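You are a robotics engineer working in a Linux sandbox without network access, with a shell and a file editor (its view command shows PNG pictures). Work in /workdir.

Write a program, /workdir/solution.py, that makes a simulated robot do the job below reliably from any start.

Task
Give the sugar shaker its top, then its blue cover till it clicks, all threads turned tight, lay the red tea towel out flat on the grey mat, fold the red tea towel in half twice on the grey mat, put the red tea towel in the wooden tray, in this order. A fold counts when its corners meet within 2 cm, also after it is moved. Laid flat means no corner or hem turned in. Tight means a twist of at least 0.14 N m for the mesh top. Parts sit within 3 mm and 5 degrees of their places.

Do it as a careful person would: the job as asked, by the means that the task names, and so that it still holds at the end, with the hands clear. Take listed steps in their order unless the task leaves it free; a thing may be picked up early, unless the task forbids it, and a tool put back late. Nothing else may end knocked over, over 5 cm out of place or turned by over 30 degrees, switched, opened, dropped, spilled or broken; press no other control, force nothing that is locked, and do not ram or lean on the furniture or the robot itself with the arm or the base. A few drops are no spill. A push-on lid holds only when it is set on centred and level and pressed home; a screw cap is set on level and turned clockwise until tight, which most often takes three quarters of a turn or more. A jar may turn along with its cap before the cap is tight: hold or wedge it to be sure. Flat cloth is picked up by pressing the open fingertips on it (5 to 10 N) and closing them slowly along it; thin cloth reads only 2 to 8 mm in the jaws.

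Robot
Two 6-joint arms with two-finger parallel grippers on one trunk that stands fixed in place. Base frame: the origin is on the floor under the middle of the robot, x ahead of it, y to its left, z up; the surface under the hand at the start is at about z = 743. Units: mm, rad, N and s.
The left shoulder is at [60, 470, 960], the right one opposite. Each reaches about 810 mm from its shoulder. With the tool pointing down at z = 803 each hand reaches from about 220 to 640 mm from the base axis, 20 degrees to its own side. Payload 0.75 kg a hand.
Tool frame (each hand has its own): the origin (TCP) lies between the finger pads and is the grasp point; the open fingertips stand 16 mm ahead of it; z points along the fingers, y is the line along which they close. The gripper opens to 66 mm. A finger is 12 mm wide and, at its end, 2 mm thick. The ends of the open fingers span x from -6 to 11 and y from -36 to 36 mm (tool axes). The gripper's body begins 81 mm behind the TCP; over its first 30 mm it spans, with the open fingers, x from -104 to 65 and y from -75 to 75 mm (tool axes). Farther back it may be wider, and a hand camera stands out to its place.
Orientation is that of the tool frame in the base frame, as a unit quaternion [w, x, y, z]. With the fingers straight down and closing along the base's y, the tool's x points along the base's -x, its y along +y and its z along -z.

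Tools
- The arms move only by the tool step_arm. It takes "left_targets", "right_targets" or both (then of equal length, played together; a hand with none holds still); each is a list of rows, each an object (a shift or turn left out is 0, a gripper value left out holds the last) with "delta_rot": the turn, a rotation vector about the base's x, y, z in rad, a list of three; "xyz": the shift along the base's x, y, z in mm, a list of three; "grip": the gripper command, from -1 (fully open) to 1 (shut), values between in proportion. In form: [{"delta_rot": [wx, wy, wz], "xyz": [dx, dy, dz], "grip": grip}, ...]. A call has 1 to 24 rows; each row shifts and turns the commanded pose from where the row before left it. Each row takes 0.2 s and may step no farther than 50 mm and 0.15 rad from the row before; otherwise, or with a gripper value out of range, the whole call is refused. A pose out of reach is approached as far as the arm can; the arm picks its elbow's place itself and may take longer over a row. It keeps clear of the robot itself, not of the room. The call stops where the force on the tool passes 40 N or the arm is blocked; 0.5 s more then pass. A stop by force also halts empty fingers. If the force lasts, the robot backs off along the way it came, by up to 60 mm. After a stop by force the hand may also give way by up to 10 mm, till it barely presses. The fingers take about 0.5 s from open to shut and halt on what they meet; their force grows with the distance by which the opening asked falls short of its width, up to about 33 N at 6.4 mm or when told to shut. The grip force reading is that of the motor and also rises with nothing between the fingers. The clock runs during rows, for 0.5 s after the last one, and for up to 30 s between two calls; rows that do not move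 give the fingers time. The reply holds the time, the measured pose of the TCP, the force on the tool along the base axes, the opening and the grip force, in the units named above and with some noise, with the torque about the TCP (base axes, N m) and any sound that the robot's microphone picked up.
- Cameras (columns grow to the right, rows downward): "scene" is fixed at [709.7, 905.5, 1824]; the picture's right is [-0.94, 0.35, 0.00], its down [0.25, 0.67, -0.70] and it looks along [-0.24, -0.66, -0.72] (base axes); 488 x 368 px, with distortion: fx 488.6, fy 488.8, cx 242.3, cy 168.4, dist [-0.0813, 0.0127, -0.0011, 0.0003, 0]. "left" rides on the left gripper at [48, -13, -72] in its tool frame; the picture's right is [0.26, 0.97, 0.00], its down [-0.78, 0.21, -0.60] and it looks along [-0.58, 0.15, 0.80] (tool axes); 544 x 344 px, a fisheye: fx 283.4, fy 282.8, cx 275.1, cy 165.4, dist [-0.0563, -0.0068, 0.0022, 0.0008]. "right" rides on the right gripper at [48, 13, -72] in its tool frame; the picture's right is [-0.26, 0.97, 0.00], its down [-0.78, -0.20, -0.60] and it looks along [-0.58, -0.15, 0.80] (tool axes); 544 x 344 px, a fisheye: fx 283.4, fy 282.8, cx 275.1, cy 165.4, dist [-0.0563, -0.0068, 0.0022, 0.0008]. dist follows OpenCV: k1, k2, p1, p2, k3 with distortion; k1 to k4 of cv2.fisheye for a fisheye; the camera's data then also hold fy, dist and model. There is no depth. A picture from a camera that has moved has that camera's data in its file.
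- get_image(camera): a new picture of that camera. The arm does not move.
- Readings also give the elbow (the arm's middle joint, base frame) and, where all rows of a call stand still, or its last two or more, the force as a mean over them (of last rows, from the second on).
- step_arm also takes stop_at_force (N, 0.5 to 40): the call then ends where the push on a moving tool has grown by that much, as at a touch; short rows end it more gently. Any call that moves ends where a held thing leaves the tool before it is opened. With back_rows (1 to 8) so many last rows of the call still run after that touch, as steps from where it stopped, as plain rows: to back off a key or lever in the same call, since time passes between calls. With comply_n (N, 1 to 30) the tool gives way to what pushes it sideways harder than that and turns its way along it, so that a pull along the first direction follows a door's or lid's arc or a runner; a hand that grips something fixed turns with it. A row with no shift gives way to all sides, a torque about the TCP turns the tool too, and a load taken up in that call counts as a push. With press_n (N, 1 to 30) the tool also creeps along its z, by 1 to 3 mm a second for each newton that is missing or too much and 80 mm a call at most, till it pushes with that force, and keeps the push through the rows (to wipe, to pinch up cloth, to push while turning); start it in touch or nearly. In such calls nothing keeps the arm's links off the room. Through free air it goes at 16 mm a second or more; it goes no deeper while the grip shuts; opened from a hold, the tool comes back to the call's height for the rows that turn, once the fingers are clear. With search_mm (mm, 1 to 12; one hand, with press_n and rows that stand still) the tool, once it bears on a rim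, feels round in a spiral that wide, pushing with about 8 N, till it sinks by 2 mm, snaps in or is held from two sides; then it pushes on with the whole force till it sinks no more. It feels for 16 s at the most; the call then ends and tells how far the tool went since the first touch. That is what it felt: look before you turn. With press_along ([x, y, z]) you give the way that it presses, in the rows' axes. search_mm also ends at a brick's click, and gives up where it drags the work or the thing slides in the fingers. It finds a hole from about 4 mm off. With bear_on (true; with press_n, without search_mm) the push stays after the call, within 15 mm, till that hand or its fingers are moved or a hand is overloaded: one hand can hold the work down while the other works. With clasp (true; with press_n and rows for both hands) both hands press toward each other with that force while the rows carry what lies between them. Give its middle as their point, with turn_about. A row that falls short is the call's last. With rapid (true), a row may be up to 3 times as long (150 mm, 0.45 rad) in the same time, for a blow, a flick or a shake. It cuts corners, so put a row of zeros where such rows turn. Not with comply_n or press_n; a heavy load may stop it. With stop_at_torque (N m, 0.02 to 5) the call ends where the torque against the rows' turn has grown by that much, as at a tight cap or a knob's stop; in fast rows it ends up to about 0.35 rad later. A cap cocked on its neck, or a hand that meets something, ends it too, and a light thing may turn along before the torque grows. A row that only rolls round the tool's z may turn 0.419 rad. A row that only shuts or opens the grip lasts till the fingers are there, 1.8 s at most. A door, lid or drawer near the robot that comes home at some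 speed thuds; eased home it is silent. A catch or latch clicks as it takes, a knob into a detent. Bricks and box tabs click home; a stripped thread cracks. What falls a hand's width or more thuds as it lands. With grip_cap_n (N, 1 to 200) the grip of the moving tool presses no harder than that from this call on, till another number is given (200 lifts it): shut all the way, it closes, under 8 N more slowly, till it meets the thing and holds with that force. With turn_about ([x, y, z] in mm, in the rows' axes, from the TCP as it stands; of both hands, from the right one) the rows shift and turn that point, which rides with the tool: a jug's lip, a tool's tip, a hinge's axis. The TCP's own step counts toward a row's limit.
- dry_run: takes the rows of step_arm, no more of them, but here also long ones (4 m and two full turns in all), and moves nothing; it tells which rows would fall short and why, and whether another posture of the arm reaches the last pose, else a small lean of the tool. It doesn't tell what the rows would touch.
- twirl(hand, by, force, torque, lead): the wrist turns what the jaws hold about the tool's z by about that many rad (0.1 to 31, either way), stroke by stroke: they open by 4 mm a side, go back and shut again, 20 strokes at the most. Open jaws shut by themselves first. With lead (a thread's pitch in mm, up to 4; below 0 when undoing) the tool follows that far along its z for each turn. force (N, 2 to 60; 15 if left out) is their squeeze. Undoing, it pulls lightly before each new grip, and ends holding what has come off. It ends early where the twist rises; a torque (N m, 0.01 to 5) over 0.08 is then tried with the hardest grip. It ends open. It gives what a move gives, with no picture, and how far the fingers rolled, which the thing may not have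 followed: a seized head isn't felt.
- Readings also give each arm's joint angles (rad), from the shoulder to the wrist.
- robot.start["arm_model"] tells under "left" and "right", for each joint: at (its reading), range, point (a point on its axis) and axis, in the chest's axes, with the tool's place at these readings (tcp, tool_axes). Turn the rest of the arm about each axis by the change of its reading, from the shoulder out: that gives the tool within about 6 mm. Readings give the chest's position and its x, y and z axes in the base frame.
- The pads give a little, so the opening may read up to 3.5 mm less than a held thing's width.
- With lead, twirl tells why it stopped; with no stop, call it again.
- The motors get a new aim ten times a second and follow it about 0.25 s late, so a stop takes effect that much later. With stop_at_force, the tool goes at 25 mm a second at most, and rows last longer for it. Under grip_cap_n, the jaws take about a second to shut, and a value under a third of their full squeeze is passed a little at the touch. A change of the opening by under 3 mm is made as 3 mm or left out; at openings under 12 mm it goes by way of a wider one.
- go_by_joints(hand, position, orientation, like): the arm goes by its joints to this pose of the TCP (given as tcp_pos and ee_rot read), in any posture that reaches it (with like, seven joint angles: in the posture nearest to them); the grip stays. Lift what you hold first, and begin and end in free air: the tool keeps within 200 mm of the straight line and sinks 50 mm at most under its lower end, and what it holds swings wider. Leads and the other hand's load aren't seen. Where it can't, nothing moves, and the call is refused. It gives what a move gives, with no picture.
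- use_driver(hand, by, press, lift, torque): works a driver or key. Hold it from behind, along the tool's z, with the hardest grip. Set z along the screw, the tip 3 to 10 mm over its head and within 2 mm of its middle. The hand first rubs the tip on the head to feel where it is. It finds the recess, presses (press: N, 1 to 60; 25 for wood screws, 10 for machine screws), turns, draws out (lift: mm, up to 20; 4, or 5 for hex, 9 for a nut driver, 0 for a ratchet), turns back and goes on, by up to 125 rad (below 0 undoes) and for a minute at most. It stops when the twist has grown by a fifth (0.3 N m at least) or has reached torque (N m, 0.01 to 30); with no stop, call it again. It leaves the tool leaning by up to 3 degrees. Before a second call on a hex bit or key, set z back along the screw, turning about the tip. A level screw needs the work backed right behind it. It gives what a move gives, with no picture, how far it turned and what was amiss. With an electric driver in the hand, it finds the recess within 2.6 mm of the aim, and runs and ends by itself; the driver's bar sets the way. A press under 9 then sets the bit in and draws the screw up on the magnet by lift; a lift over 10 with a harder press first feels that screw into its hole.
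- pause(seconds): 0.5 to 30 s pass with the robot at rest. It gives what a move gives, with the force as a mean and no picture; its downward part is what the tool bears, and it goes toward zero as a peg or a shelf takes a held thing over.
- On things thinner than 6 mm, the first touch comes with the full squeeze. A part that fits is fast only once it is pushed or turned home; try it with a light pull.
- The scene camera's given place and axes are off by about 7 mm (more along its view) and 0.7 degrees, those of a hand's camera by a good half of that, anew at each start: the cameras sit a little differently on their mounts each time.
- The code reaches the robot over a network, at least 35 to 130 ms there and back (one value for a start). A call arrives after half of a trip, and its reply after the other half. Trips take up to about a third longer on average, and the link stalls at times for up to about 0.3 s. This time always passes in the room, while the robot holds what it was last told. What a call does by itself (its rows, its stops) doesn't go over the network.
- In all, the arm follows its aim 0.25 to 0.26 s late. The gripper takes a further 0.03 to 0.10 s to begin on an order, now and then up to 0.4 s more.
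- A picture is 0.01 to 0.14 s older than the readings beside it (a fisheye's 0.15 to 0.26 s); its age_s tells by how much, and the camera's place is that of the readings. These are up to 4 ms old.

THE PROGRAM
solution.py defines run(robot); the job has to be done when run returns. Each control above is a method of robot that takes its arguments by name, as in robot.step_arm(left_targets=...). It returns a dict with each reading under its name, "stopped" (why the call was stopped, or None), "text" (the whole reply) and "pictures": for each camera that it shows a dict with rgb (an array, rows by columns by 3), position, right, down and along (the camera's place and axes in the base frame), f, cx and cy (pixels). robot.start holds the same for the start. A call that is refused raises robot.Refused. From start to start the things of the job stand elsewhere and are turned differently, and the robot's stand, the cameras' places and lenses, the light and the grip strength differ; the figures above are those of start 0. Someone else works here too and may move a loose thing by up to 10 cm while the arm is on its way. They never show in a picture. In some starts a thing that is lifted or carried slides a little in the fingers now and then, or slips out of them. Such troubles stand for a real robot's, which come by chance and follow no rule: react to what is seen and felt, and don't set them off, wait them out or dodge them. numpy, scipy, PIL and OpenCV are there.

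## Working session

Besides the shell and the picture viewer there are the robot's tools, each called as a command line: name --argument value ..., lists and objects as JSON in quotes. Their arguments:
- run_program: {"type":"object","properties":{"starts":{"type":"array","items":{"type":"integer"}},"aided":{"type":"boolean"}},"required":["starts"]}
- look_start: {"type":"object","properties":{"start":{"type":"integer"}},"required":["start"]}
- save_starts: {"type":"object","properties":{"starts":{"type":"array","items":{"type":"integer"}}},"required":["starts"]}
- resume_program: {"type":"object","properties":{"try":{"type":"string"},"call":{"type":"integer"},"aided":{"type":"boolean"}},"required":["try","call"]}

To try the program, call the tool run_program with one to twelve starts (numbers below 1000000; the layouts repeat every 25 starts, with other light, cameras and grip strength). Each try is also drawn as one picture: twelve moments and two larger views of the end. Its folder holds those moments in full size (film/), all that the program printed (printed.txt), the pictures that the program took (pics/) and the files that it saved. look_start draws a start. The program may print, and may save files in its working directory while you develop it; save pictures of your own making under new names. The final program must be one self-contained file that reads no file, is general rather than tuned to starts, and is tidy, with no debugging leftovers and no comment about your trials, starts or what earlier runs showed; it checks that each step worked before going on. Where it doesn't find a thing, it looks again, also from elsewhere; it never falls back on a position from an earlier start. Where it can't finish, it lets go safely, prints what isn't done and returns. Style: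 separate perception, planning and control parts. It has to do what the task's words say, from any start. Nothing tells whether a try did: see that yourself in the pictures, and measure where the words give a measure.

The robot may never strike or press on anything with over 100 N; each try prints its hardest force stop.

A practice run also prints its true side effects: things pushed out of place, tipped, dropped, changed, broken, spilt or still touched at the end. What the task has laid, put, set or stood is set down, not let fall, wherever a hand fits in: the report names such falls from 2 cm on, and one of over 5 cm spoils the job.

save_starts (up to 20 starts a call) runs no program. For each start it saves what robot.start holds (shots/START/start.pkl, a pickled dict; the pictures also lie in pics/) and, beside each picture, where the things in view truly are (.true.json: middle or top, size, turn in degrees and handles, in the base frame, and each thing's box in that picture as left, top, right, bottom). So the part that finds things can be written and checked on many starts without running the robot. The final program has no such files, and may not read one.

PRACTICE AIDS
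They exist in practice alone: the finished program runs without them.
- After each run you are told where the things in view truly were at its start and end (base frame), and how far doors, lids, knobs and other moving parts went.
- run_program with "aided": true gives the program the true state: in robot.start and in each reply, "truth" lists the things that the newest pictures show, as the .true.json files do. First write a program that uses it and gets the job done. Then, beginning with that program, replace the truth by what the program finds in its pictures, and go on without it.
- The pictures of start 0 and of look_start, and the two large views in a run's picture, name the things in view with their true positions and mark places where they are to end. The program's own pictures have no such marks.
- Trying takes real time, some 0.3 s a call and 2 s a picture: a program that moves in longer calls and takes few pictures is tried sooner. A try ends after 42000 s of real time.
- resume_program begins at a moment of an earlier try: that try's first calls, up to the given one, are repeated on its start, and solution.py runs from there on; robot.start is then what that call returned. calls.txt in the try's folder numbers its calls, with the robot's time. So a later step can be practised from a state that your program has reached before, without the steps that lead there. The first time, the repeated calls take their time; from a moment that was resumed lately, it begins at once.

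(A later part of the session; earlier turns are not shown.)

```bash
cd /workdir && cat src/00_head.py src/20_cloth_vision.py
```

```text
"""Assemble the sugar shaker, then spread, fold and put away the red tea towel."""
import collections
import contextlib
import copy
import itertools
import re

import cv2
import numpy as np
from scipy.optimize import least_squares
from scipy.spatial.transform import Rotation

HANDS = ("left", "right")
SIDE = {"left": 1.0, "right": -1.0}
AHEAD, LEFT, UP = np.eye(3)

# Sizes of the things and heights of the surfaces, in mm.
TABLE_Z = 740.0
MAT_Z = 743.0
MAT_SIZE = np.array([350.0, 480.0])
TABLE_AREA = (220.0, 860.0, -720.0, 700.0)
TOWEL_SIZE = np.array([280.0, 410.0])
PLAID_PERIOD = 39.0
TRAY_SIZE = np.array([280.0, 220.0])
TRAY_FLOOR_Z = 745.0
TRAY_RIM_Z = 765.0

# The hand, in the tool's frame: the point between the fingertips, one finger from its inner face outward,
# and balls (centre and radius) that enclose the whole.
TIP = np.array([3.0, 0.0, 15.0])
FINGER_HULL = np.array([[-3, -1, 15], [10, -1, 15], [10, 3, 15], [-3, 3, 15], [-10, -1, -60], [22, -1, -55],
                        [24, 14, -25], [28, 26, -45], [30, 29, -70], [-10, -1, -80]], float)
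HAND_BALLS = np.array([[0, 25, -5, 28], [0, -25, -5, 28], [0, 35, -45, 38], [0, -35, -45, 38], [0, 45, -95, 48],
                       [0, -45, -95, 48], [-75, 0, -105, 52], [50, 0, -85, 42], [0, 0, -150, 60]], float)


class Failure(Exception):
    """A step could not be finished."""


# ======================================================================================
# Geometry
# ======================================================================================

def turn(vector):
    return cv2.Rodrigues(np.asarray(vector, float))[0]


def turn_vector(matrix):
    return Rotation.from_matrix(matrix).as_rotvec()


def unit(vector):
    vector = np.asarray(vector, float)
    return vector / np.maximum(np.linalg.norm(vector, axis=-1, keepdims=True), 1e-9)


def length(vector):
    return np.linalg.norm(vector, axis=-1)


def heading(vector):
    return float(np.arctan2(vector[1], vector[0]))


def level_direction(angle):
    return np.array([np.cos(angle), np.sin(angle), 0.0])


def wrap(angle):
    return (angle + np.pi) % (2 * np.pi) - np.pi


def at_height(point, z):
    return np.array([point[0], point[1], z], float)


def frame(position, axes=np.eye(3)):
    pose = np.eye(4)
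    pose[:3, :3] = axes
    pose[:3, 3] = position
    return pose


def inverse(pose):
    return frame(-pose[:3, :3].T @ pose[:3, 3], pose[:3, :3].T)


def carry(pose, points):
    return np.asarray(points, float) @ pose[:3, :3].T + pose[:3, 3]


def shifted(pose, shift):
    return frame(pose[:3, 3] + shift, pose[:3, :3])


def blend(start, end, share):
    axes = turn(share * turn_vector(end[:3, :3] @ start[:3, :3].T)) @ start[:3, :3]
    return frame(start[:3, 3] + share * (end[:3, 3] - start[:3, 3]), axes)


def pose_gap(start, end):
    """Distance and angle between two poses."""
    return length(end[:3, 3] - start[:3, 3]), length(turn_vector(end[:3, :3] @ start[:3, :3].T))


def tool_pose(position, azimuth, lean=0.0, roll=0.0):
    """The fingers point down, lean toward the azimuth and close across it."""
    axes = turn(azimuth * UP) @ turn([0, -lean, 0]) @ np.diag([-1.0, 1.0, -1.0]) @ turn(roll * UP)
    return frame(position, axes)


def tip_pose(tip, axes):
    """The pose with these axes that puts the fingertips at a point."""
    return frame(np.asarray(tip, float) - axes[:3, :3] @ TIP, axes[:3, :3])


def other(hand):
    return HANDS[1 - HANDS.index(hand)]


class Chain:
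    """Kinematics of one arm."""

    JOINTS = [0, 1, 3, 4, 5, 6]
    STRAIGHTEST_ELBOW = 0.45

    def __init__(self, model, chest):
        self.home = np.array(model["at"])[self.JOINTS]
        self.points = np.array(model["point"])[self.JOINTS] + chest
        self.axes = unit(np.array(model["axis"])[self.JOINTS])
        self.limits = np.array(model["range"])[self.JOINTS].T
        self.limits[0, 2] = self.STRAIGHTEST_ELBOW
        tool_axes = Rotation.from_matrix(np.array(model["tool_axes"]).T).as_matrix()
        self.tool = frame(np.array(model["tcp"]) + chest, tool_axes)
        self.shoulder = self.points[1]

    def links(self, joints):
        """The tool's pose and, for each joint, its axis and a point on it."""
        pose, axes, points = np.eye(4), [], []
        for axis, point, angle in zip(self.axes, self.points, joints - self.home):
            axes.append(pose[:3, :3] @ axis)
            points.append(carry(pose, point))
            rotation = turn(axis * angle)
            pose = pose @ frame(point - rotation @ point, rotation)
        return pose @ self.tool, np.array(axes), np.array(points)

    def pose(self, joints):
        return self.links(joints)[0]

    def solve(self, goal, joints):
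        """Joint angles near the given ones that reach the goal, and the miss in mm."""
        for _ in range(40):
            pose, axes, points = self.links(joints)
            error = np.r_[goal[:3, 3] - pose[:3, 3], 200 * turn_vector(goal[:3, :3] @ pose[:3, :3].T)]
            if length(error) < 0.05:
                break
            jacobian = np.hstack([np.cross(axes, pose[:3, 3] - points), 200 * axes])
            step = np.linalg.solve(jacobian @ jacobian.T + 25 * np.eye(6), jacobian @ error)
            joints = np.clip(joints + step * min(1.0, 0.4 / np.abs(step).max()), *self.limits)
        return joints, length(error)


# ======================================================================================
# Perception: the towel
# ======================================================================================

def redness(camera):
    """How far each pixel's hue lies toward the towel's red; about 0 for the table, the mat and the wood."""
    red, green, blue = np.log(cv2.GaussianBlur(camera.rgb, (0, 0), 0.7) + 10.0).transpose(2, 0, 1)
    hue = red + blue - 2 * green
    plain = (np.abs(hue) < 0.09) & (green > np.log(80.0))
    hue = hue - (np.median(hue[plain]) if plain.any() else 0.0)
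    return np.where((red > green + 0.05) & (red > np.log(45.0)), hue, 0.0).astype(np.float32)


Corner = collections.namedtuple("Corner", "tip inward bluntness")


class ClothMap:
    """The towel's footprint; nearer cameras count far more."""

    STEP = 1.5

    def __init__(self, cameras, z=MAT_Z + 2):
        self.cameras, self.grid = cameras, Grid(TABLE_AREA, self.STEP)
        points = np.dstack([self.grid.xy, np.full(self.grid.xy.shape[:2], z)])
        votes = np.zeros(points.shape[:2])
        for camera in cameras:
            pixels, nearness = camera.project(points), (200 / length(points - camera.position)) ** 6
            valid, hue = camera.sees(pixels), sample(redness(camera), pixels)
            red = cv2.morphologyEx((hue > 0.1).astype(np.uint8), cv2.MORPH_OPEN, disc(1)) & valid
            cloth = cv2.morphologyEx(red, cv2.MORPH_CLOSE, disc(20))
            votes += cv2.erode(valid.astype(np.uint8), disc(3)) * nearness * (2.0 * cloth - 1)
        contours = cv2.findContours((votes > 0).astype(np.uint8), cv2.RETR_EXTERNAL, cv2.CHAIN_APPROX_NONE)[0]
        if not contours:
            raise Failure("the red towel is not in sight")
        contour = max(contours, key=cv2.contourArea)
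        self.mask = cv2.drawContours(np.zeros(votes.shape, np.uint8), [contour], 0, 1, -1)
        beside_bare = cv2.dilate((votes < 0).astype(np.uint8), disc(2))[contour[:, 0, 1], contour[:, 0, 0]] > 0
        self.outline = self.grid.place(contour[beside_bare, 0])
        self.share = self.mask.sum() * self.STEP ** 2 / TOWEL_SIZE.prod()
        self.depths = cv2.distanceTransform(self.mask, cv2.DIST_L2, 5) * self.STEP

    @property
    def centre(self):
        return self.grid.xy[self.mask > 0].mean(0)

    def depth(self, points):
        """How far inside the footprint these points lie."""
        return sample(self.depths, self.grid.cell(points))

    def dent(self, place, size):
        """How far the outline reaches into a rectangle at the most."""
        inside = np.abs((self.outline - place[:2, 3]) @ place[:2, :2])
        return np.min(size / 2 - inside, axis=1).max()

    def corner(self, near, inward, within=70.0):
        """The outline's tip near a point, the direction that halves it, and how much it lacks of a square corner."""
        close = self.outline[length(self.outline - near[:2]) < within]
        if len(close) < 20:
            raise Failure("a corner of the towel is not where it was expected")
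        inward = unit(inward[:2])
        for _ in range(3):
            reach = close @ inward
            tip = close[reach < reach.min() + 2].mean(0)
            offsets = self.outline - tip
            ring, side = np.abs(length(offsets) - 50) < 25, offsets @ [-inward[1], inward[0]]
            hems = [offsets[ring & (sign * side > 0)].astype(np.float32) for sign in (1, -1)]
            if min(map(len, hems)) < 10:
                break
            lines = np.array([cv2.fitLine(hem, cv2.DIST_HUBER, 0, 0.01, 0.01).reshape(2, 2) for hem in hems])
            inward = unit(np.sign(np.sum(lines[:, 0] * lines[:, 1], 1)) @ lines[:, 0] + 0.01 * inward)
        reach = close @ inward
        return Corner(tip, inward, np.ptp(close[reach < reach.min() + 6] @ [-inward[1], inward[0]]) / 2 - 6)

    def corners(self):
        """The four corners, by end (1 is far from the robot, -1 near) and by the hand on whose side they lie."""
        box = cv2.boxPoints(cv2.minAreaRect(self.grid.xy[self.mask > 0].astype(np.float32)))
        corners = {}
        for end, hand in itertools.product((1, -1), HANDS):
            index = np.argmax((box - box.mean(0)) @ [end / np.ptp(box[:, 0]), SIDE[hand] / np.ptp(box[:, 1])])
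            sides = unit(box[[index - 1, index - 3]] - box[index])
            nearest = self.outline[np.argmin(length(self.outline - box[index]))]
            corners[end, hand] = self.corner(nearest, sides.sum(0), 70.0)
        return corners


def fit_rectangle(corners, size):
    """The frame of the rectangle of this size that fits four corners best, and how far one lies off its place at the most."""
    tips = np.array([at_height(corner.tip, MAT_Z) for corner in corners.values()])
    ideal = np.array([[end * size[0] / 2, SIDE[hand] * size[1] / 2, 0.0] for end, hand in corners])
    place = frame(tips.mean(0), turn(np.arctan2(np.cross(ideal, tips)[:, 2].sum(), np.sum(ideal * tips)) * UP))
    return place, length(carry(place, ideal) - tips).max()


def side_lengths(corners):
    """Of four corners: the lengths of the two sides that lead away from the robot, and of the two others."""
    return (np.array([length(corners[1, hand].tip - corners[-1, hand].tip) for hand in HANDS]),
            np.array([length(corners[end, "left"].tip - corners[end, "right"].tip) for end in (1, -1)]))


def stripes_along(camera, start, end, inward):
    """The share of the pattern's contrast, in a band inside a hem, that stays the same along that hem."""
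    shade, best = np.log(camera.rgb[..., 1] + 10), 0.0
    for slant in np.linspace(-12, 12, 7):
        line = np.linspace(start - slant * inward, end + slant * inward, 60)
        band = line[:, None] + np.arange(8.0, 66.0, 2.0)[:, None] * inward
        pixels = camera.project(np.dstack([band, np.full(band.shape[:2], MAT_Z + 5)]))
        values, valid = sample(shade, pixels), camera.sees(pixels)
        if valid.mean() > 0.5:
            values = (values - values[valid].mean()) * valid
            best = max(best, np.var(values.mean(0)) / (np.var(values) + 1e-9) / valid.mean())
    return best


def plaid_phase(cloth, corner, z):
    """How far a crossing of the plaid's stripes lies from a corner's tip along both hems, and the stripes' directions."""
    camera = min(cloth.cameras, key=lambda camera: length(camera.position[:2] - corner.tip))
    depths, fits = np.mgrid[14.0:92.0, 14.0:92.0].reshape(2, -1).T, []
    angles = 2 * np.pi * depths / PLAID_PERIOD
    waves = np.c_[np.sin(angles), np.cos(angles), np.ones(len(depths))]
    for twist in np.radians(np.arange(-16, 17, 2)):
        axes = turn((heading(corner.inward) - np.pi / 4 + twist) * UP)[:, :2].T
        pixels = camera.project(at_height(corner.tip, z) + depths[None] @ axes)
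        red, green, _ = np.log(sample(camera.rgb, pixels)[0] + 10).T
        weights = camera.sees(pixels)[0] * np.exp(-(length(depths - 42) / 42) ** 2)
        terms = np.linalg.lstsq(waves * weights[:, None], (green - red) * weights, rcond=None)[0]
        misfit = length((waves @ terms - green + red) * weights) / (length(weights) + 1e-9)
        fits.append((misfit, np.arctan2(terms[:2], terms[2:4]) * PLAID_PERIOD / (2 * np.pi), axes[:, :2]))
    return min(fits, key=lambda fit: fit[0])[1:]


def stacked_tips(cloth, stack, z, top_phase):
    """The corners that show in a stack from above: the uppermost by its plaid, and those that stick out under it."""
    phase, axes = plaid_phase(cloth, stack, z)
    close = cloth.outline[length(cloth.outline - stack.tip) < 50]
    return np.array([stack.tip + ((phase - top_phase + 11) % PLAID_PERIOD - 11) @ axes]
                    + [close[np.argmin(close @ level_direction(heading(stack.inward) + side)[:2])] for side in (-0.4, 0, 0.4)])


def lowest_tip(camera, grip):
    """A guess at the lowest point of the towel that hangs from the grip and its width just above, or None."""
    step, across = 1.5, unit(np.cross(grip - camera.position, UP))
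    drop, side = np.meshgrid(np.arange(0.0, grip[2] - MAT_Z, step), np.arange(-180.0, 180.0, step), indexing="ij")
    points = grip + side[..., None] * across - drop[..., None] * UP
    pixels = camera.project(points)
    valid = camera.sees(pixels)
    red = cv2.morphologyEx((valid & (sample(redness(camera), pixels) > 0.1)).astype(np.uint8), cv2.MORPH_OPEN,
                           np.ones((3, 1), np.uint8))
    _, labels, stats, _ = cv2.connectedComponentsWithStats(cv2.morphologyEx(red, cv2.MORPH_CLOSE, disc(5)))
    towel = (labels > 0) & (stats[labels, cv2.CC_STAT_AREA] > 400)
    if not towel.any():
        return None
    rows, columns = np.nonzero(towel)
    row, column = rows.max(), int(np.median(columns[rows >= rows.max() - 1]))
    if row + 5 > len(valid) or not valid[row:row + 5, max(column - 4, 0):column + 5].all():
        return None
    _, parts = cv2.connectedComponents(towel[max(row - 17, 0):row + 1].astype(np.uint8))
    own = parts[-1][towel[row]][0]
    return points[row, column], step * np.sum(parts[0] == own)


def meeting_point(eyes, guesses):
    """The point nearest to the lines of sight from the eyes through the guesses, as low as the lowest line passes."""
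    eyes, guesses = np.array(eyes), np.array(guesses)
    rays, distances = unit(guesses - eyes), length(guesses - eyes)
    weights = (np.eye(3) - 0.999 * rays[:, :, None] * rays[:, None]) / distances[:, None, None] ** 2
    point = np.linalg.solve(weights.sum(0), np.einsum("nij,nj->i", weights, guesses))
    return at_height(point, np.min(eyes[:, 2] + rays[:, 2] * length(point - eyes)))


def sheet_heading(headings, widths):
    """The heading of an upright sheet that looks this wide along these headings."""
    candidates = np.radians(np.arange(0.0, 180.0, 3.0))
    shown = np.abs(np.sin(np.array(headings) - candidates[:, None]))
    return candidates[np.argmax(shown @ widths / length(shown))]


# ======================================================================================
# Perception: the tray
# ======================================================================================

def spot_tray(cameras, step):
    """The frame of the middle of the tray's floor, with x along its length, or None."""
    grid = Grid(TABLE_AREA, step)
    votes = np.zeros(grid.xy.shape[:2])
    for camera in cameras:
        colours, valid = grid.view(camera, TRAY_RIM_Z)
        red, green, blue = np.log((colours + 5) / table_white(camera)).transpose(2, 0, 1)
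        wood = (green - blue > 0.15) & (red - green > 0.05) & (red - green < 1.5 * (green - blue)) & (red > -1.5)
        red_cloth = ((red + blue - 2 * green > 0.2) & (red - green > 0.3)).astype(np.uint8)
        covered = cv2.morphologyEx(cv2.morphologyEx(red_cloth, cv2.MORPH_OPEN, disc(1)), cv2.MORPH_CLOSE, disc(13 / step))
        votes += valid * np.where(covered, 0.3, 2.0 * wood - 1)
    votes = np.clip(votes, -1, 1)
    x, y, angle, score = best_rectangle(grid, votes, -votes, TRAY_SIZE, 15.0, np.radians(np.arange(-44, 45, 2)))
    return frame([x, y, TRAY_FLOOR_Z], turn(angle * UP)) if score > 0.4 else None
```

```bash
cd /workdir && cat src/50_control.py src/60_setup.py
```

```text
# ======================================================================================
# Control
# ======================================================================================

OPEN, SHUT = -1.0, 1.0
FULL_OPENING = 66.0
ROW_TIME = 0.2
PRESS_LEAD = 10.0


def grip_for(opening):
    return float(np.clip(1 - 2 * opening / FULL_OPENING, OPEN, SHUT))


def read_pose(reply, hand):
    w, x, y, z = reply[hand + "_ee_rot"]
    return frame(reply[hand + "_tcp_pos"], Rotation.from_quat([x, y, z, w]).as_matrix())


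class Arm:
    """One arm: its true pose, and commands that make up for its joints' friction and sag."""

    def __init__(self, hand, calibration):
        self.hand, self.calibration, self.chain = hand, calibration, calibration.chains[hand]
        self.lead = np.zeros(6)
        self.joints = None
        self.hold = None

    def read(self, reply):
        self.joints = np.array(reply[self.hand + "_joint angles"])[Chain.JOINTS]
        self.reading = read_pose(reply, self.hand)
        self.opening = reply[self.hand + "_grip_width"]
        self.force = np.array(reply[self.hand + "_wrist_force"])
        self.moment = np.array(reply[self.hand + "_moment"])

    @property
    def pose(self):
        return self.calibration.correction(self.hand, self.joints) @ self.reading

    @property
    def position(self):
        return self.pose[:3, 3]

    @property
    def tip(self):
        return carry(self.pose, TIP)

    def balls(self):
        """Centres and radii of balls that together enclose the arm."""
        joints = self.chain.links(self.joints + self.calibration.offsets[self.hand])[2]
        links = np.vstack([np.linspace(joints[1], joints[2], 7), np.linspace(joints[2], joints[4], 7)])
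        return (np.vstack([links, carry(self.pose, HAND_BALLS[:, :3])]),
                np.r_[np.full(7, 65.0), np.full(7, 50.0), HAND_BALLS[:, 3]])

    def bearing(self, point):
        """The direction from this arm's shoulder to a point."""
        return heading(np.asarray(point)[:2] - self.chain.shoulder[:2])

    def distance(self, point):
        return length(np.asarray(point)[:2] - self.chain.shoulder[:2])

    def joints_for(self, goal):
        """Joint angles for a pose in the usual posture, and the miss in mm."""
        waist = self.chain.home[0] + self.chain.axes[0, 2] * wrap(self.bearing(goal[:3, 3])
                                                                  - self.bearing(self.chain.points[4]))
        return self.chain.solve(goal, np.array([waist, 0.4, 1.5, 0.0, 1.1, 0.0]))

    def reaches(self, goal):
        joints, miss = self.joints_for(goal)
        return miss < 0.5 and joints[1] < 1.14 and joints[2] > 0.6 and abs(joints[5]) < 2.9

    def leaned(self, tip, axes):
        """The pose with the fingertips at a point, leaned outward from these axes as far as the reach asks."""
        hinge = np.cross(level_direction(self.bearing(tip)), UP)
        for lean in np.arange(0.0, 1.7, 0.05):
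            pose = tip_pose(tip, turn(hinge * lean) @ axes[:3, :3])
            if self.reaches(pose):
                return pose
        raise Failure(f"a place is out of the {self.hand} arm's reach")

    def friction_and_sag(self, joints):
        radius = self.distance(self.chain.links(joints)[2][4])
        return (np.array([0.0025, 0.008 + 2.3e-5 * radius, 0.007, 0.0015, 0.003, 0.002]),
                np.array([0.0, 0.004 - 3.7e-5 * radius, -0.005, 0.0, 0.0, 0.0]))

    def rebase(self, push):
        """Notes that the robot has set its commanded pose this far beyond the measured one."""
        command = self.chain.solve(shifted(self.chain.pose(self.joints), push), self.joints)[0]
        self.lead = command - self.joints - self.friction_and_sag(self.joints)[1]

    def rows(self, poses):
        """The shifts and turns, one for each pose, that take the tool through these true poses."""
        offsets = self.calibration.offsets[self.hand]
        joints, lead = self.joints, self.lead
        aim = self.chain.pose(joints + lead + self.friction_and_sag(joints)[1])
        steps = []
        for pose in poses:
            wanted = self.chain.solve(pose, joints + offsets)[0] - offsets
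            friction, sag = self.friction_and_sag(wanted)
            lead = np.clip(lead + (wanted - joints) * np.maximum(friction / 0.002, 1.0), -friction, friction)
            command = self.chain.pose(wanted + lead + sag)
            steps.append(np.r_[command[:3, 3] - aim[:3, 3], turn_vector(command[:3, :3] @ aim[:3, :3].T)])
            joints, aim = wanted, command
        self.plan = (self.joints, joints, lead)
        return np.array(steps)

    def review(self):
        """Updates the joints' lead after the planned rows have run."""
        before, wanted, lead = self.plan
        friction = self.friction_and_sag(wanted)[0]
        moved = self.joints - before
        sliding = (np.abs(moved) > 0.004) & (moved * lead > 0)
        self.lead = np.where(sliding, np.sign(lead) * friction,
                             np.clip(lead + wanted - self.joints, -friction, friction))


class Rig:
    """Both arms and the cameras, in true base coordinates."""

    def __init__(self, robot):
        self.robot, start = robot, robot.start
        chest = np.array(start["chest position"])
        chains = {hand: Chain(start["arm_model"][hand], chest) for hand in HANDS}
        seats = {hand: inverse(read_pose(start, hand)) @ Camera(start["pictures"][hand]).pose for hand in HANDS}
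        self.calibration = Calibration(chains, seats)
        self.arms = {hand: Arm(hand, self.calibration) for hand in HANDS}
        self.steady = True
        self.clicked = False
        self.note(start)

    def call(self, control, **arguments):
        try:
            return getattr(self.robot, control)(**arguments)
        except self.robot.Refused as refusal:
            raise Failure(f"the robot refused a call: {refusal}") from refusal

    def note(self, reply):
        self.clicked |= any(line.startswith("heard") and ("snap" in line or "click" in line)
                            for line in reply.get("text", "").splitlines())
        for arm in self.arms.values():
            arm.read(reply)
        return reply

    def pause(self, seconds=0.5):
        self.steady = True
        return self.note(self.call("pause", seconds=seconds))

    def shot(self, name):
        """An uncorrected picture with the joint angles that go with it."""
        if not self.steady:
            self.pause()
        camera = Camera(self.call("get_image", camera=name)["pictures"][name])
        if name == "scene":
            return name, camera, None
        camera.mask_fingers(camera.pose @ inverse(self.calibration.seat(name)), self.arms[name].opening)
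        return name, camera, self.arms[name].joints

    def look(self, name, hide_arms=True):
        camera = self.calibration.corrected(*self.shot(name))
        for hand in HANDS:
            if hide_arms and hand != name:
                camera.mask_balls(*self.arms[hand].balls())
        return camera

    def send(self, rows, **options):
        """Plays rows (lists of dicts by hand) in as many calls as needed; ends at a stop."""
        count = len(next(iter(rows.values())))
        self.steady = False
        for first in range(0, count, 24):
            targets = {hand + "_targets": part[first:first + 24] for hand, part in rows.items()}
            reply = self.note(self.call("step_arm", **targets, **options))
            if reply["stopped"]:
                break
        for arm in (self.arms[hand] for hand in rows):
            if reply["stopped"]:
                arm.rebase(np.zeros(3))
            elif "press_n" in options:
                arm.rebase(PRESS_LEAD * unit(options.get("press_along", arm.reading[:3, 2])))
        return reply

    def move(self, goals, speed=200.0, grip=None, rest=0, **options):
        """Moves hands in straight lines to a pose each, or through equally long lists of poses."""
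        routes = {hand: [self.arms[hand].pose] + (goal if isinstance(goal, list) else [goal])
                  for hand, goal in goals.items()}
        poses = {hand: [] for hand in routes}
        for leg in range(1, len(next(iter(routes.values())))):
            gaps = np.array([pose_gap(route[leg - 1], route[leg]) for route in routes.values()]).max(0)
            count = max(1, int(np.ceil(max(gaps[0] / (speed * ROW_TIME), gaps[1] / min(0.13, speed / 600)) - 0.1)))
            for hand, route in routes.items():
                poses[hand] += [blend(route[leg - 1], route[leg], (k + 1) / count) for k in range(count)]
        steps = {hand: self.arms[hand].rows(part) for hand, part in poses.items()}
        sizes = np.max([np.maximum(length(part[:, :3]) / 49.0, length(part[:, 3:]) / 0.147)
                        for part in steps.values()], axis=0)
        rows = {hand: [] for hand in steps}
        for hand, part in steps.items():
            for step, pieces in zip(part, np.maximum(np.ceil(sizes), 1).astype(int)):
                rows[hand] += [{"xyz": (step[:3] / pieces).tolist(), "delta_rot": (step[3:] / pieces).tolist()}] * pieces
            rows[hand] += [{"xyz": [0.0, 0.0, 0.0]}] * rest
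            if grip is not None:
                rows[hand] = [dict(row, grip=grip) for row in rows[hand]]
        reply = self.send(rows, **options)
        for hand in routes:
            if not reply["stopped"] and "press_n" not in options:
                self.arms[hand].review()
        self.steady = rest >= 2 and not reply["stopped"]
        return reply

    def settle(self, goals, tolerance=1.5, speed=200.0, grip=None):
        """Moves hands to poses and corrects what is left of the way; gives the largest miss in mm."""
        for attempt in range(4):
            self.move(goals, speed=speed if attempt == 0 else 50.0, grip=grip, rest=2)
            gaps = {hand: pose_gap(self.arms[hand].pose, goal[-1] if isinstance(goal, list) else goal)
                    for hand, goal in goals.items()}
            misses = {hand: max(gap[0], 100 * gap[1]) for hand, gap in gaps.items()}
            goals = {hand: goal[-1] if isinstance(goal, list) else goal
                     for hand, goal in goals.items() if misses[hand] > tolerance}
            if not goals:
                break
        return max(misses.values())

    def roll(self, hand, angle, step=0.4, **options):
        """Turns a tool about its own axis; positive is clockwise as the hand sees it."""
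        count = max(1, int(np.ceil(abs(angle) / step)))
        row = {"delta_rot": (self.arms[hand].reading[:3, 2] * angle / count).tolist()}
        return self.send({hand: [row] * count}, **options)

    def untangle(self, hand, pose):
        """Takes an arm in free air to a pose by its joints, which restores the usual posture."""
        arm = self.arms[hand]
        x, y, z, w = Rotation.from_matrix(pose[:3, :3]).as_quat()
        like = np.insert(arm.joints_for(pose)[0], 2, 0.0)
        self.note(self.call("go_by_joints", hand=hand, position=pose[:3, 3].tolist(), orientation=[w, x, y, z],
                            like=like.tolist()))
        self.steady = False
        arm.rebase(np.zeros(3))

    def hold_still(self, hands, grips, **options):
        """Rows without a shift, one for each grip value (None keeps the grip)."""
        rows = [{"xyz": [0.0, 0.0, 0.0]} if grip is None else {"grip": grip} for grip in grips]
        return self.send({hand: rows for hand in hands}, **options)

# ======================================================================================
# Planning: getting ready
# ======================================================================================

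TRAVEL_Z = 960.0
CAMERA_LEAN = 0.64


def rest_pose(hand):
    return tool_pose([340.0, SIDE[hand] * 600.0, 1020.0], SIDE[hand] * 0.3)


def viewing_pose(rig, hand, eye, target, azimuth):
    """The tool pose that puts its camera at the eye, aimed at the target, with the fingers toward the azimuth."""
    along = unit(np.asarray(target, float) - eye)
    right = unit(np.cross(level_direction(azimuth), along))
    camera = frame(eye, np.array([right, np.cross(along, right), along]).T)
    return camera @ inverse(rig.calibration.seats[hand])


def facing(hand, tip, lean, inward=np.pi / 2):
    """A pose in which the hand points from its own side toward the other hand's."""
    return tip_pose(tip, tool_pose(np.zeros(3), -SIDE[hand] * inward, lean))


def nearest_hand(rig, point):
    return min(HANDS, key=lambda hand: rig.arms[hand].distance(point))


def overlooking(rig, hand, target, height, swing=0.0, ahead=0.3):
    """A pose for a picture of a place on the table; the camera aims past it by a share of its height."""
    arm = rig.arms[hand]
    azimuth = arm.bearing(target) + swing
    target = at_height(target, MAT_Z)
    for setback in (0.35, 0.6, 0.9, 1.3):
        eye = target + height * (UP - setback * level_direction(azimuth))
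        pose = viewing_pose(rig, hand, eye, target + ahead * height * level_direction(azimuth), azimuth)
        if arm.reaches(pose):
            break
    return pose


def look_down(rig, targets, height, swing=0.0, ahead=0.3):
    """Pictures from above of one place for each hand."""
    rig.move({hand: overlooking(rig, hand, target, height, swing, ahead) for hand, target in targets.items()},
             grip=OPEN, rest=3)
    return [rig.look(hand) for hand in targets]


def look_twice(rig, hand, target, height):
    """Two pictures of one place that make up for what the fingers hide."""
    return [look_down(rig, {hand: target}, height, swing, ahead)[0] for swing, ahead in ((-0.4, 0.1), (0.4, 0.4))]


def rise(rig, hands, z=TRAVEL_Z - 40):
    """Lifts hands to a height, drawing them back where the reach asks, and unwinds their wrists."""
    lifts = {}
    for hand in hands:
        arm = rig.arms[hand]
        lift = shifted(arm.pose, UP * max(z - arm.position[2], 0))
        while arm.chain.solve(lift, arm.joints)[1] > 0.5 and arm.distance(lift[:3, 3]) > 500:
            lift = shifted(lift, -15 * level_direction(arm.bearing(lift[:3, 3])))
        lifts[hand] = lift
    if any(pose_gap(lifts[hand], rig.arms[hand].pose)[0] > 5 for hand in hands):
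        rig.move(lifts, speed=200.0)
    for hand in hands:
        if abs(rig.arms[hand].joints[5]) > 1.6 and abs(rig.arms[hand].joints[3]) < 0.8:
            rig.roll(hand, -rig.arms[hand].joints[5])


def retire(rig, hands):
    """Lifts hands and takes them out to their sides, in the usual posture."""
    hands = [hand for hand in hands if pose_gap(rig.arms[hand].pose, rest_pose(hand))[0] > 25]
    if hands:
        rise(rig, hands)
        rig.move({hand: rest_pose(hand) for hand in hands}, speed=240.0)
    for hand in hands:
        if abs(rig.arms[hand].joints[3]) > 1.5 or pose_gap(rig.arms[hand].pose, rest_pose(hand))[1] > 0.3:
            rig.untangle(hand, rest_pose(hand))


def calibrate(rig):
    """Finds the mat and calibrates the arms and cameras on it."""
    calibration = rig.calibration
    retire(rig, HANDS)
    shots = [rig.shot("scene")]
    calibration.mat = find_mat([shots[0][1]])
    if calibration.mat is None:
        rig.move({hand: tool_pose([330.0, SIDE[hand] * 260.0, 1080.0], -SIDE[hand] * 1.1) for hand in HANDS}, rest=2)
        calibration.mat = find_mat([rig.shot(hand)[1] for hand in HANDS])
    if calibration.mat is None:
        raise Failure("the grey mat was not found")
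    centre = at_height(calibration.mat, MAT_Z)
    stations = [(0, 330, 330, 0.0), (-170, 290, 250, 0.5), (-220, 170, 330, 0.0), (-150, 170, 210, -0.5),
                (-70, 210, 320, -0.6), (-40, 240, 200, 0.0), (20, 300, 250, 0.4)]
    for x, y, z, twist in stations:
        goals = {}
        for hand in HANDS:
            eye = centre + [x, SIDE[hand] * (y + 20), z]
            target = centre + [0.2 * x, 0.2 * SIDE[hand] * y, 0]
            goals[hand] = viewing_pose(rig, hand, eye, target, heading(target - eye) + SIDE[hand] * twist)
        rig.move(goals, speed=240.0, rest=3)
        shots += [rig.shot(hand) for hand in HANDS]
    agreeing = np.array(calibration.fit(shots))
    if min(np.median(agreeing[1::2]), np.median(agreeing[2::2])) < 20:
        raise Failure("the hand cameras could not be calibrated on the mat")
```

```bash
cd /workdir && cat src/65_shaker.py; cat dev/build.sh dev/full.py dev/x9.py
```

```text
# ======================================================================================
# Planning: finding and moving the shaker's parts
# ======================================================================================

def carrying_height(part):
    """Low, yet so high that a part that slips falls clear of the fingers and is not dragged over."""
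    return max(30.0, part.grip_depth + 15) * UP


def foot_at(rig, part, point):
    """The place of the part's foot when it stands at this point of the table or the mat."""
    local = carry(inverse(mat_frame(rig.calibration.mat)), at_height(point, 0))
    return at_height(point, part.level + (MAT_Z if np.all(np.abs(local[:2]) < MAT_SIZE / 2 + 10) else TABLE_Z))


def search_targets(rig, parts, hints):
    """Where to look for a part: the hints, what the scene camera suggests, then the rest of the table."""
    yield from hints
    retire(rig, HANDS)
    scene = rig.look("scene")
    for pair in zip(*(spot_part([scene], part, TABLE_AREA)[:2] for part in (TOP if parts[0] is CAN else parts[0], parts[0]))):
        yield from pair
    for x, y in itertools.product((660.0, 420.0), (-300.0, 300.0, -100.0, 100.0, -500.0, 500.0)):
        yield np.array([x, y, TABLE_Z])


def find_part(rig, parts, hints):
    """Looks for one of the parts; gives which it is and the place of its foot."""
    searched = []
    for target in search_targets(rig, parts, hints):
        if any(length((target - done)[:2]) < 90 for done in searched):
            continue
        for _ in range(2):
            hand = nearest_hand(rig, target)
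            if rig.arms[hand].distance(target) > 830:
                break
            searched.append(target)
            retire(rig, [other(hand)])
            rise(rig, [hand], 890.0)
            match = match_parts([look_down(rig, {hand: target}, 270.0, swing)[0] for swing in (-0.25, 0.25)], parts, target)
            if match is None:
                break
            part, target, sure = match
            if sure:
                return part, foot_at(rig, part, target)
    raise Failure(f"the {parts[0].name} was not found")


def measure_part(cameras, part, foot, spread=(4, 4, 1.5)):
    pose, score = fit_part(cameras, part, foot, spread)
    if score < GOOD_FIT:
        raise Failure(f"the {part.name} is not where it was")
    return pose


def grasp_pose(part, foot, axes):
    """The fingers on both sides of a part, their ends its grip depth below its top."""
    axes = axes[:3, :3]
    pad, lowest = axes @ [min(5.0, 0.5 + 15 * abs(axes[2, 0])), 0.0, 9.0], (axes @ [10.0, 0.0, 15.5])[2]
    return frame(at_height(foot - pad, foot[2] + part.height - part.grip_depth - lowest), axes)


def holds_part(arm):
    return 50.0 < arm.opening < 58.0


def seat_in_hand(rig, hand, part, seat):
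    """The place of a held part's foot in the tool's frame, measured anew, and its tilt."""
    if not holds_part(rig.arms[hand]):
        raise Failure(f"the {part.name} slipped out of the fingers")
    camera, tool = rig.look(hand, hide_arms=False), rig.arms[hand].pose
    pose = measure_part([camera], part, carry(tool, seat), (4, 4, 5, 0.04, 0.04))
    return carry(inverse(tool), pose[:3, 3]), np.arccos(pose[2, 2])


def close_on_part(rig, hand, part, foot, axes):
    """Centres the open fingers on the part between them and shuts them; gives its foot in the tool's frame."""
    arm = rig.arms[hand]
    foot = at_height(measure_part([rig.look(hand)], part, foot)[:3, 3], foot[2])
    if pose_gap(arm.pose, grasp_pose(part, foot, axes))[0] > 2.0:
        rig.settle({hand: grasp_pose(part, foot, axes)}, tolerance=2.0, speed=50.0)
    seat = carry(inverse(arm.pose), foot) * [1, 0, 1]
    rig.hold_still([hand], [SHUT, None])
    if not holds_part(arm):
        raise Failure(f"the fingers missed the {part.name}")
    return seat


def grip_part(rig, hand, part, foot, axes, roll=0.0):
    """Takes hold of a part after close looks; gives the place of its foot in the tool's frame."""
    back = -axes[:3, 2]
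    clear = part.grip_depth / back[2]
    rig.move({hand: shifted(grasp_pose(part, foot, axes), (clear + 70) * back)}, grip=OPEN, speed=240.0)
    if roll:
        rig.roll(hand, roll)
        axes = axes[:3, :3] @ turn(roll * UP)
    rig.move({hand: shifted(grasp_pose(part, foot, axes), (clear + 14) * back)}, speed=120.0, rest=3)
    foot = at_height(measure_part([rig.look(hand)], part, foot)[:3, 3], foot[2])
    pose = grasp_pose(part, foot, axes)
    rig.settle({hand: shifted(pose, (clear + 8) * back)}, speed=60.0)
    rig.move({hand: pose}, speed=60.0, rest=2)
    if pose_gap(rig.arms[hand].pose, pose)[0] > 7:
        raise Failure(f"the fingers did not get round the {part.name}")
    return close_on_part(rig, hand, part, foot, axes)


def holding(axes, seat, foot):
    """The pose with these axes that brings a held part's foot to a place."""
    return frame(foot - axes[:3, :3] @ seat, axes[:3, :3])


def carry_part(rig, hand, part, route, **options):
    rig.move({hand: route}, **options)
    if not holds_part(rig.arms[hand]):
        raise Failure(f"the {part.name} slipped out of the fingers")


def release_part(rig, hand, part):
    arm = rig.arms[hand]
    rig.hold_still([hand], [OPEN])
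    back = -arm.pose[:3, 2]
    rig.move({hand: shifted(arm.pose, (part.grip_depth / back[2] + 20) * back)}, speed=100.0, rest=2)


def set_down(rig, hand, part, seat, foot):
    axes = rig.arms[hand].pose
    rig.move({hand: holding(axes, seat, foot + 8 * UP)}, speed=80.0, rest=1)
    rig.move({hand: holding(axes, seat, foot - 1.5 * UP)}, speed=40.0, rest=2)
    release_part(rig, hand, part)


def carrying_route(rig, arm, part, foot, goal):
    """Three places, round what lies beside the mat, and the tool's axes at them, with the least lean that reaches them all."""
    near, far = sorted((foot, goal), key=lambda place: place[0])
    mat = rig.calibration.mat
    corner = np.array([min(far[0], mat[0] + 160), mat[1] + SIDE[arm.hand] * 205, max(near[2], far[2])])
    if (far[1] - corner[1]) * (near[1] - corner[1]) > 0:
        corner = (near + far) / 2
    for lean in np.arange(0.0, 1.15, 0.05):
        ends = [arm.bearing(near) + SIDE[arm.hand] * 0.7 * (lean > 0.5), arm.bearing(far)]
        route = [(place, tool_pose(np.zeros(3), azimuth, lean))
                 for place, azimuth in zip((near, corner, far), np.linspace(*ends, 3))]
        if all(arm.reaches(shifted(grasp_pose(part, *station), z * UP)) for station in route for z in (0, 45)):
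            return route if near is foot else route[::-1]
    raise Failure(f"the {part.name} is out of reach")


def move_part(rig, part, foot, goal):
    """Carries a part low over the table and sets it down."""
    hand = nearest_hand(rig, max((foot, goal), key=lambda place: abs(place[1])))
    arm = rig.arms[hand]
    retire(rig, [other(hand)])
    rise(rig, [hand], 890.0)
    first, *route = carrying_route(rig, arm, part, foot, goal)
    seat = grip_part(rig, hand, part, *first)
    carry_part(rig, hand, part, shifted(arm.pose, carrying_height(part)), speed=100.0)
    carry_part(rig, hand, part, [holding(axes, seat, place + carrying_height(part)) for place, axes in route], speed=150.0, rest=3)
    set_down(rig, hand, part, seat_in_hand(rig, hand, part, seat)[0], goal)


def put_back(rig):
    """Lowers what a hand still holds onto whatever is under it, lets go and lifts the hands."""
    for arm in sorted(rig.arms.values(), key=lambda arm: (holds_part(arm), -arm.pose[2, 2])):
        if holds_part(arm) and not holds_part(rig.arms[other(arm.hand)]):
            for _ in range(3):
                before = arm.position[2]
                rig.hold_still([arm.hand], [None] * 12, press_n=5.0, press_along=[0.0, 0.0, -1.0])
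                if before - arm.position[2] < 4:
                    break
            rig.move({arm.hand: arm.pose})
        if arm.opening < FULL_OPENING - 3:
            rig.hold_still([arm.hand], [OPEN])
        if arm.position[2] < 890:
            rig.move({arm.hand: shifted(arm.pose, -60 * arm.pose[:3, 2])}, speed=100.0)
    rise(rig, HANDS, 900.0)


def persist(rig, step, tries, recover=put_back):
    """Runs a step until it works; the step is told how many tries have failed."""
    for count in range(tries):
        try:
            return step(count)
        except Failure as failure:
            print("Setback:", failure)
            with contextlib.suppress(Failure):
                recover(rig)
            if count == tries - 1:
                raise


def fetch_part(rig, parts, goal, hints=()):
    """Finds one of the parts and stands it at the goal; gives which it is, its foot and where it was found."""
    found, hints = [], list(hints)

    def step(count):
        if count:
            hints[:0] = [arm.position for arm in rig.arms.values() if abs(arm.position[1]) < 560] + found[-1:]
        part, foot = find_part(rig, parts, hints)
        found.append(foot)
        if length((foot - goal)[:2]) > 12:
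            move_part(rig, part, foot, foot_at(rig, part, goal))
            foot = foot_at(rig, part, goal)
        return part, foot, found[0]

    return persist(rig, step, 4)


# ======================================================================================
# Planning: assembling the shaker
# ======================================================================================

WOUND_BACK = -2.75
TIGHT_TORQUE = 0.3
SCREWING_LIFT = 48.0
DRIFT_PER_NEWTON = 0.38


def work_place(rig):
    """A place on the mat that both hands reach from straight above."""
    return np.array([rig.calibration.mat[0] - MAT_SIZE[0] / 2 + 55, 0.0, MAT_Z])


def staging_place(rig, hand):
    mat = rig.calibration.mat
    return np.array([work_place(rig)[0] + 50, np.clip(SIDE[hand] * 150, mat[1] - 195, mat[1] + 195), MAT_Z])


def upright(arm, point):
    return tool_pose(np.zeros(3), arm.bearing(point))


def return_part(rig, hand, part, seat, foot):
    """Takes a part that is held over the shaker back to where it stood."""
    arm = rig.arms[hand]
    if holds_part(arm):
        high = MAT_Z + COVER_ON_TOP.level + 40
        rig.move({hand: [holding(arm.pose, seat, at_height(place, high)) for place in (carry(arm.pose, seat), foot)]
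                  + [holding(arm.pose, seat, foot + carrying_height(part))]}, speed=150.0)


def set_on(rig, hand, part, foot, base, base_foot, roll=0.0):
    """Takes a part from straight above and sets it centred on the base part; gives its foot in the tool's frame."""
    arm = rig.arms[hand]
    seat = grip_part(rig, hand, part, foot, upright(arm, foot), roll)
    axes, mouth = arm.pose, base_foot + base.height * UP
    sideways = axes[:3, 1] * np.sign(axes[:3, 1] @ (foot - mouth))
    try:
        carry_part(rig, hand, part, holding(axes, seat, at_height(foot, mouth[2] + 30)), speed=150.0)
        cameras = []
        for side in (1, -1):
            carry_part(rig, hand, part, holding(axes, seat, mouth + 35 * UP + 68 * side * sideways - 8 * axes[:3, 0]),
                       speed=150.0, rest=3)
            cameras.append(rig.look(hand))
            cameras[-1].mask(carry(arm.pose, seat) + [32 * level_direction(angle) + z * UP for angle in np.arange(0, 6.2, 0.4)
                                                      for z in (-3, part.height + 3)])
        mouth = measure_part(cameras, base, base_foot, (8, 8, 1.5))[:3, 3] + base.height * UP
        carry_part(rig, hand, part, holding(axes, seat, mouth + 25 * UP), speed=120.0, rest=3)
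        seat, tilt = seat_in_hand(rig, hand, part, seat)
        if tilt > 0.14 or length(seat[:2]) > 5:
            raise Failure(f"the {part.name} slid in the fingers")
    except Failure:
        return_part(rig, hand, part, seat, foot)
        raise
    rig.settle({hand: holding(axes, seat, mouth + 8 * UP)}, tolerance=1.0, speed=60.0)
    rig.move({hand: holding(axes, seat, mouth - 4 * UP)}, speed=30.0)
    return seat


def steady_can(rig, helper, axis):
    """Takes the lifted can from the side; gives the poses by which the hand can leave again."""
    grip = frame(at_height(axis, MAT_Z + SCREWING_LIFT + 36), facing(helper, np.zeros(3), 1.5)[:3, :3])
    grip = shifted(grip, -4 * grip[:3, 2])
    ready = shifted(grip, -85 * grip[:3, 2])
    away = shifted(ready, [0, SIDE[helper] * 60, 110])
    rig.move({helper: [away, ready]}, grip=OPEN, speed=240.0)
    rig.settle({helper: shifted(grip, -50 * grip[:3, 2])}, tolerance=2.0, speed=100.0)
    rig.move({helper: grip}, speed=80.0)
    rig.hold_still([helper], [SHUT, None])
    return [ready, away]


def screwing_stroke(rig, hand, seat):
    """Takes a new hold of the top and turns it; gives its foot in the tool's frame and whether it is tight."""
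    arm = rig.arms[hand]
    foot, place = carry(arm.pose, seat), arm.position
    rig.hold_still([hand], [OPEN])
    rig.roll(hand, WOUND_BACK - arm.joints[5])
    rig.move({hand: frame(place, arm.pose[:3, :3])}, speed=50.0, rest=2)
    foot = measure_part([rig.look(hand, hide_arms=False)], TOP, foot, (3, 3, 5, 0.04, 0.04))[:3, 3]
    rig.settle({hand: grasp_pose(TOP, foot, upright(arm, foot)[:3, :3] @ turn(WOUND_BACK * UP))}, tolerance=2.0, speed=50.0)
    seat = carry(inverse(arm.pose), foot) * [1, 0, 1]
    rig.hold_still([hand], [SHUT, None])
    if not holds_part(arm):
        raise Failure("the fingers missed the mesh top")
    rig.roll(hand, -2 * WOUND_BACK, 0.15, stop_at_torque=TIGHT_TORQUE / 2)
    for _ in range(40):
        if arm.moment[2] > TIGHT_TORQUE or arm.joints[5] > -WOUND_BACK - 0.1:
            break
        rig.roll(hand, 0.03)
    return seat, arm.moment[2] > TIGHT_TORQUE


def screw_on_top(rig, base, foot, hints):
    """Starts the top on the standing can, lifts both, and turns it tight while the other hand holds the can."""
    hand, helper = "right", "left"
    arm, staging = rig.arms[hand], staging_place(rig, hand)
    if base is CAN:
        seat = set_on(rig, hand, TOP, fetch_part(rig, [TOP], staging, hints)[1], CAN, foot, WOUND_BACK)
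    else:
        retire(rig, [helper])
        seat = grip_part(rig, hand, TOP, foot, upright(arm, foot), WOUND_BACK)
    rig.hold_still([hand], [None] * 3, press_n=6.0)
    rig.roll(hand, -2 * WOUND_BACK, 0.25, press_n=6.0)
    carry_part(rig, hand, TOP, shifted(arm.pose, SCREWING_LIFT * UP), speed=80.0, rest=2)
    way_out = steady_can(rig, helper, carry(arm.pose, seat))
    caught, tight = holds_part(rig.arms[helper]), False
    for _ in range(3 * caught):
        seat, tight = screwing_stroke(rig, hand, seat)
        if tight:
            break
    rig.hold_still([helper], [OPEN])
    rig.move({helper: way_out})
    if not caught:
        return_part(rig, hand, TOP, seat, staging)
    if not tight:
        raise Failure("the mesh top did not screw tight")
    foot = foot_at(rig, TOP_ON_CAN, foot)
    set_down(rig, hand, TOP, seat_in_hand(rig, hand, TOP, seat)[0], foot)
    pose = measure_part([rig.look(hand)], TOP, foot, (4, 4, 5, 0.04, 0.04))
    if pose[2, 3] > foot[2] + 4.5:
        raise Failure("the mesh top does not sit down on the can")
    return foot_at(rig, TOP_ON_CAN, pose[:3, 3])


def press_till_click(rig, hand, foot):
    """Presses the cover's middle with two fingertips, harder and harder, till it is heard to click."""
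    arm, face = rig.arms[hand], foot + COVER.height * UP
    axes, outward = upright(arm, face), level_direction(arm.bearing(face))
    rig.settle({hand: tip_pose(face + 12 * UP, axes)}, grip=grip_for(30.0), speed=80.0)
    rig.move({hand: tip_pose(face - UP, axes)}, speed=40.0)
    for force in (10.0, 15.0, 20.0, 25.0, 30.0):
        rows = [{"xyz": (-DRIFT_PER_NEWTON * 5.0 / 2 * outward).tolist()}] * 2 + [{"xyz": [0.0, 0.0, 0.0]}] * 3
        rig.send({hand: rows}, press_n=force)
        if rig.clicked:
            break
    rig.move({hand: arm.pose})
    rig.move({hand: shifted(arm.pose, 25 * UP)}, speed=80.0)
    rig.hold_still([hand], [OPEN])


def click_on_cover(rig, base, foot):
    hand = "left"
    arm = rig.arms[hand]
    if base is TOP_ON_CAN:
        cover = fetch_part(rig, [COVER], staging_place(rig, hand))[1]
        rig.clicked = False
        seat = set_on(rig, hand, COVER, cover, TOP, foot)
    else:
        retire(rig, [other(hand)])
        rig.clicked = False
        seat = grip_part(rig, hand, COVER_ON_TOP, foot, upright(arm, foot), 1.2)
    rig.hold_still([hand], [None] * 4, press_n=8.0)
    foot = foot_at(rig, COVER_ON_TOP, carry(arm.pose, seat))
    rig.move({hand: arm.pose})
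    release_part(rig, hand, COVER)
    if not rig.clicked:
        foot = measure_part([rig.look(hand)], COVER, foot + UP, (4, 4, 5, 0.04, 0.04))[:3, 3]
        press_till_click(rig, hand, foot)
    if not rig.clicked:
        raise Failure("the blue cover did not click")
    return foot_at(rig, COVER_ON_TOP, foot)


def assemble_shaker(rig):
    """Assembles the shaker on the mat and stands it where its can was found."""
    place = work_place(rig)
    _, can, home = fetch_part(rig, [CAN], place)

    def shaker(parts, foot, count):
        """Its uppermost part and that part's foot; after a setback it is looked for and brought back."""
        return fetch_part(rig, parts, place, [place])[:2] if count else (parts[0], foot)

    try:
        top = persist(rig, lambda count: screw_on_top(rig, *shaker([CAN, TOP_ON_CAN], can, count),
                                                      [staging_place(rig, "right")] * (count > 0) + [home]), 4)
        persist(rig, lambda count: click_on_cover(rig, *shaker([TOP_ON_CAN, COVER_ON_TOP], top, count)), 4)
    finally:
        fetch_part(rig, [COVER_ON_TOP, TOP_ON_CAN, CAN], home, [place])
#!/bin/bash
cd /workdir
if [ -z "$1" ]; then cat src/*.py > solution.py; else cat src/[0-8]*.py dev/harness.py $(for n in "$@"; do echo dev/$n.py; done) > solution.py; fi
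python3 dev/names.py && date
LIMIT = 1000
_calibrate = calibrate
def calibrate(rig): _calibrate(rig); save_cal(rig)
for _n in ('move_part', 'screw_on_top', 'click_on_cover', 'assemble_shaker'): hook(_n)
hook('screwing_stroke', lambda r, rig, hand, seat: f"{r[1]} j5 {rig.arms[hand].joints[5]:.2f} M {rig.arms[hand].moment[2]}")
exec(open('/workdir/src/90_run.py').read().replace('def run(', 'def experiment('))
LIMIT = 520
def experiment(robot):
    rig = Rig(robot); calibrate(rig); save_cal(rig)
    persist(rig, lambda count: fold_and_store(rig), 8, put_towel_down)
    retire(rig, HANDS)
```

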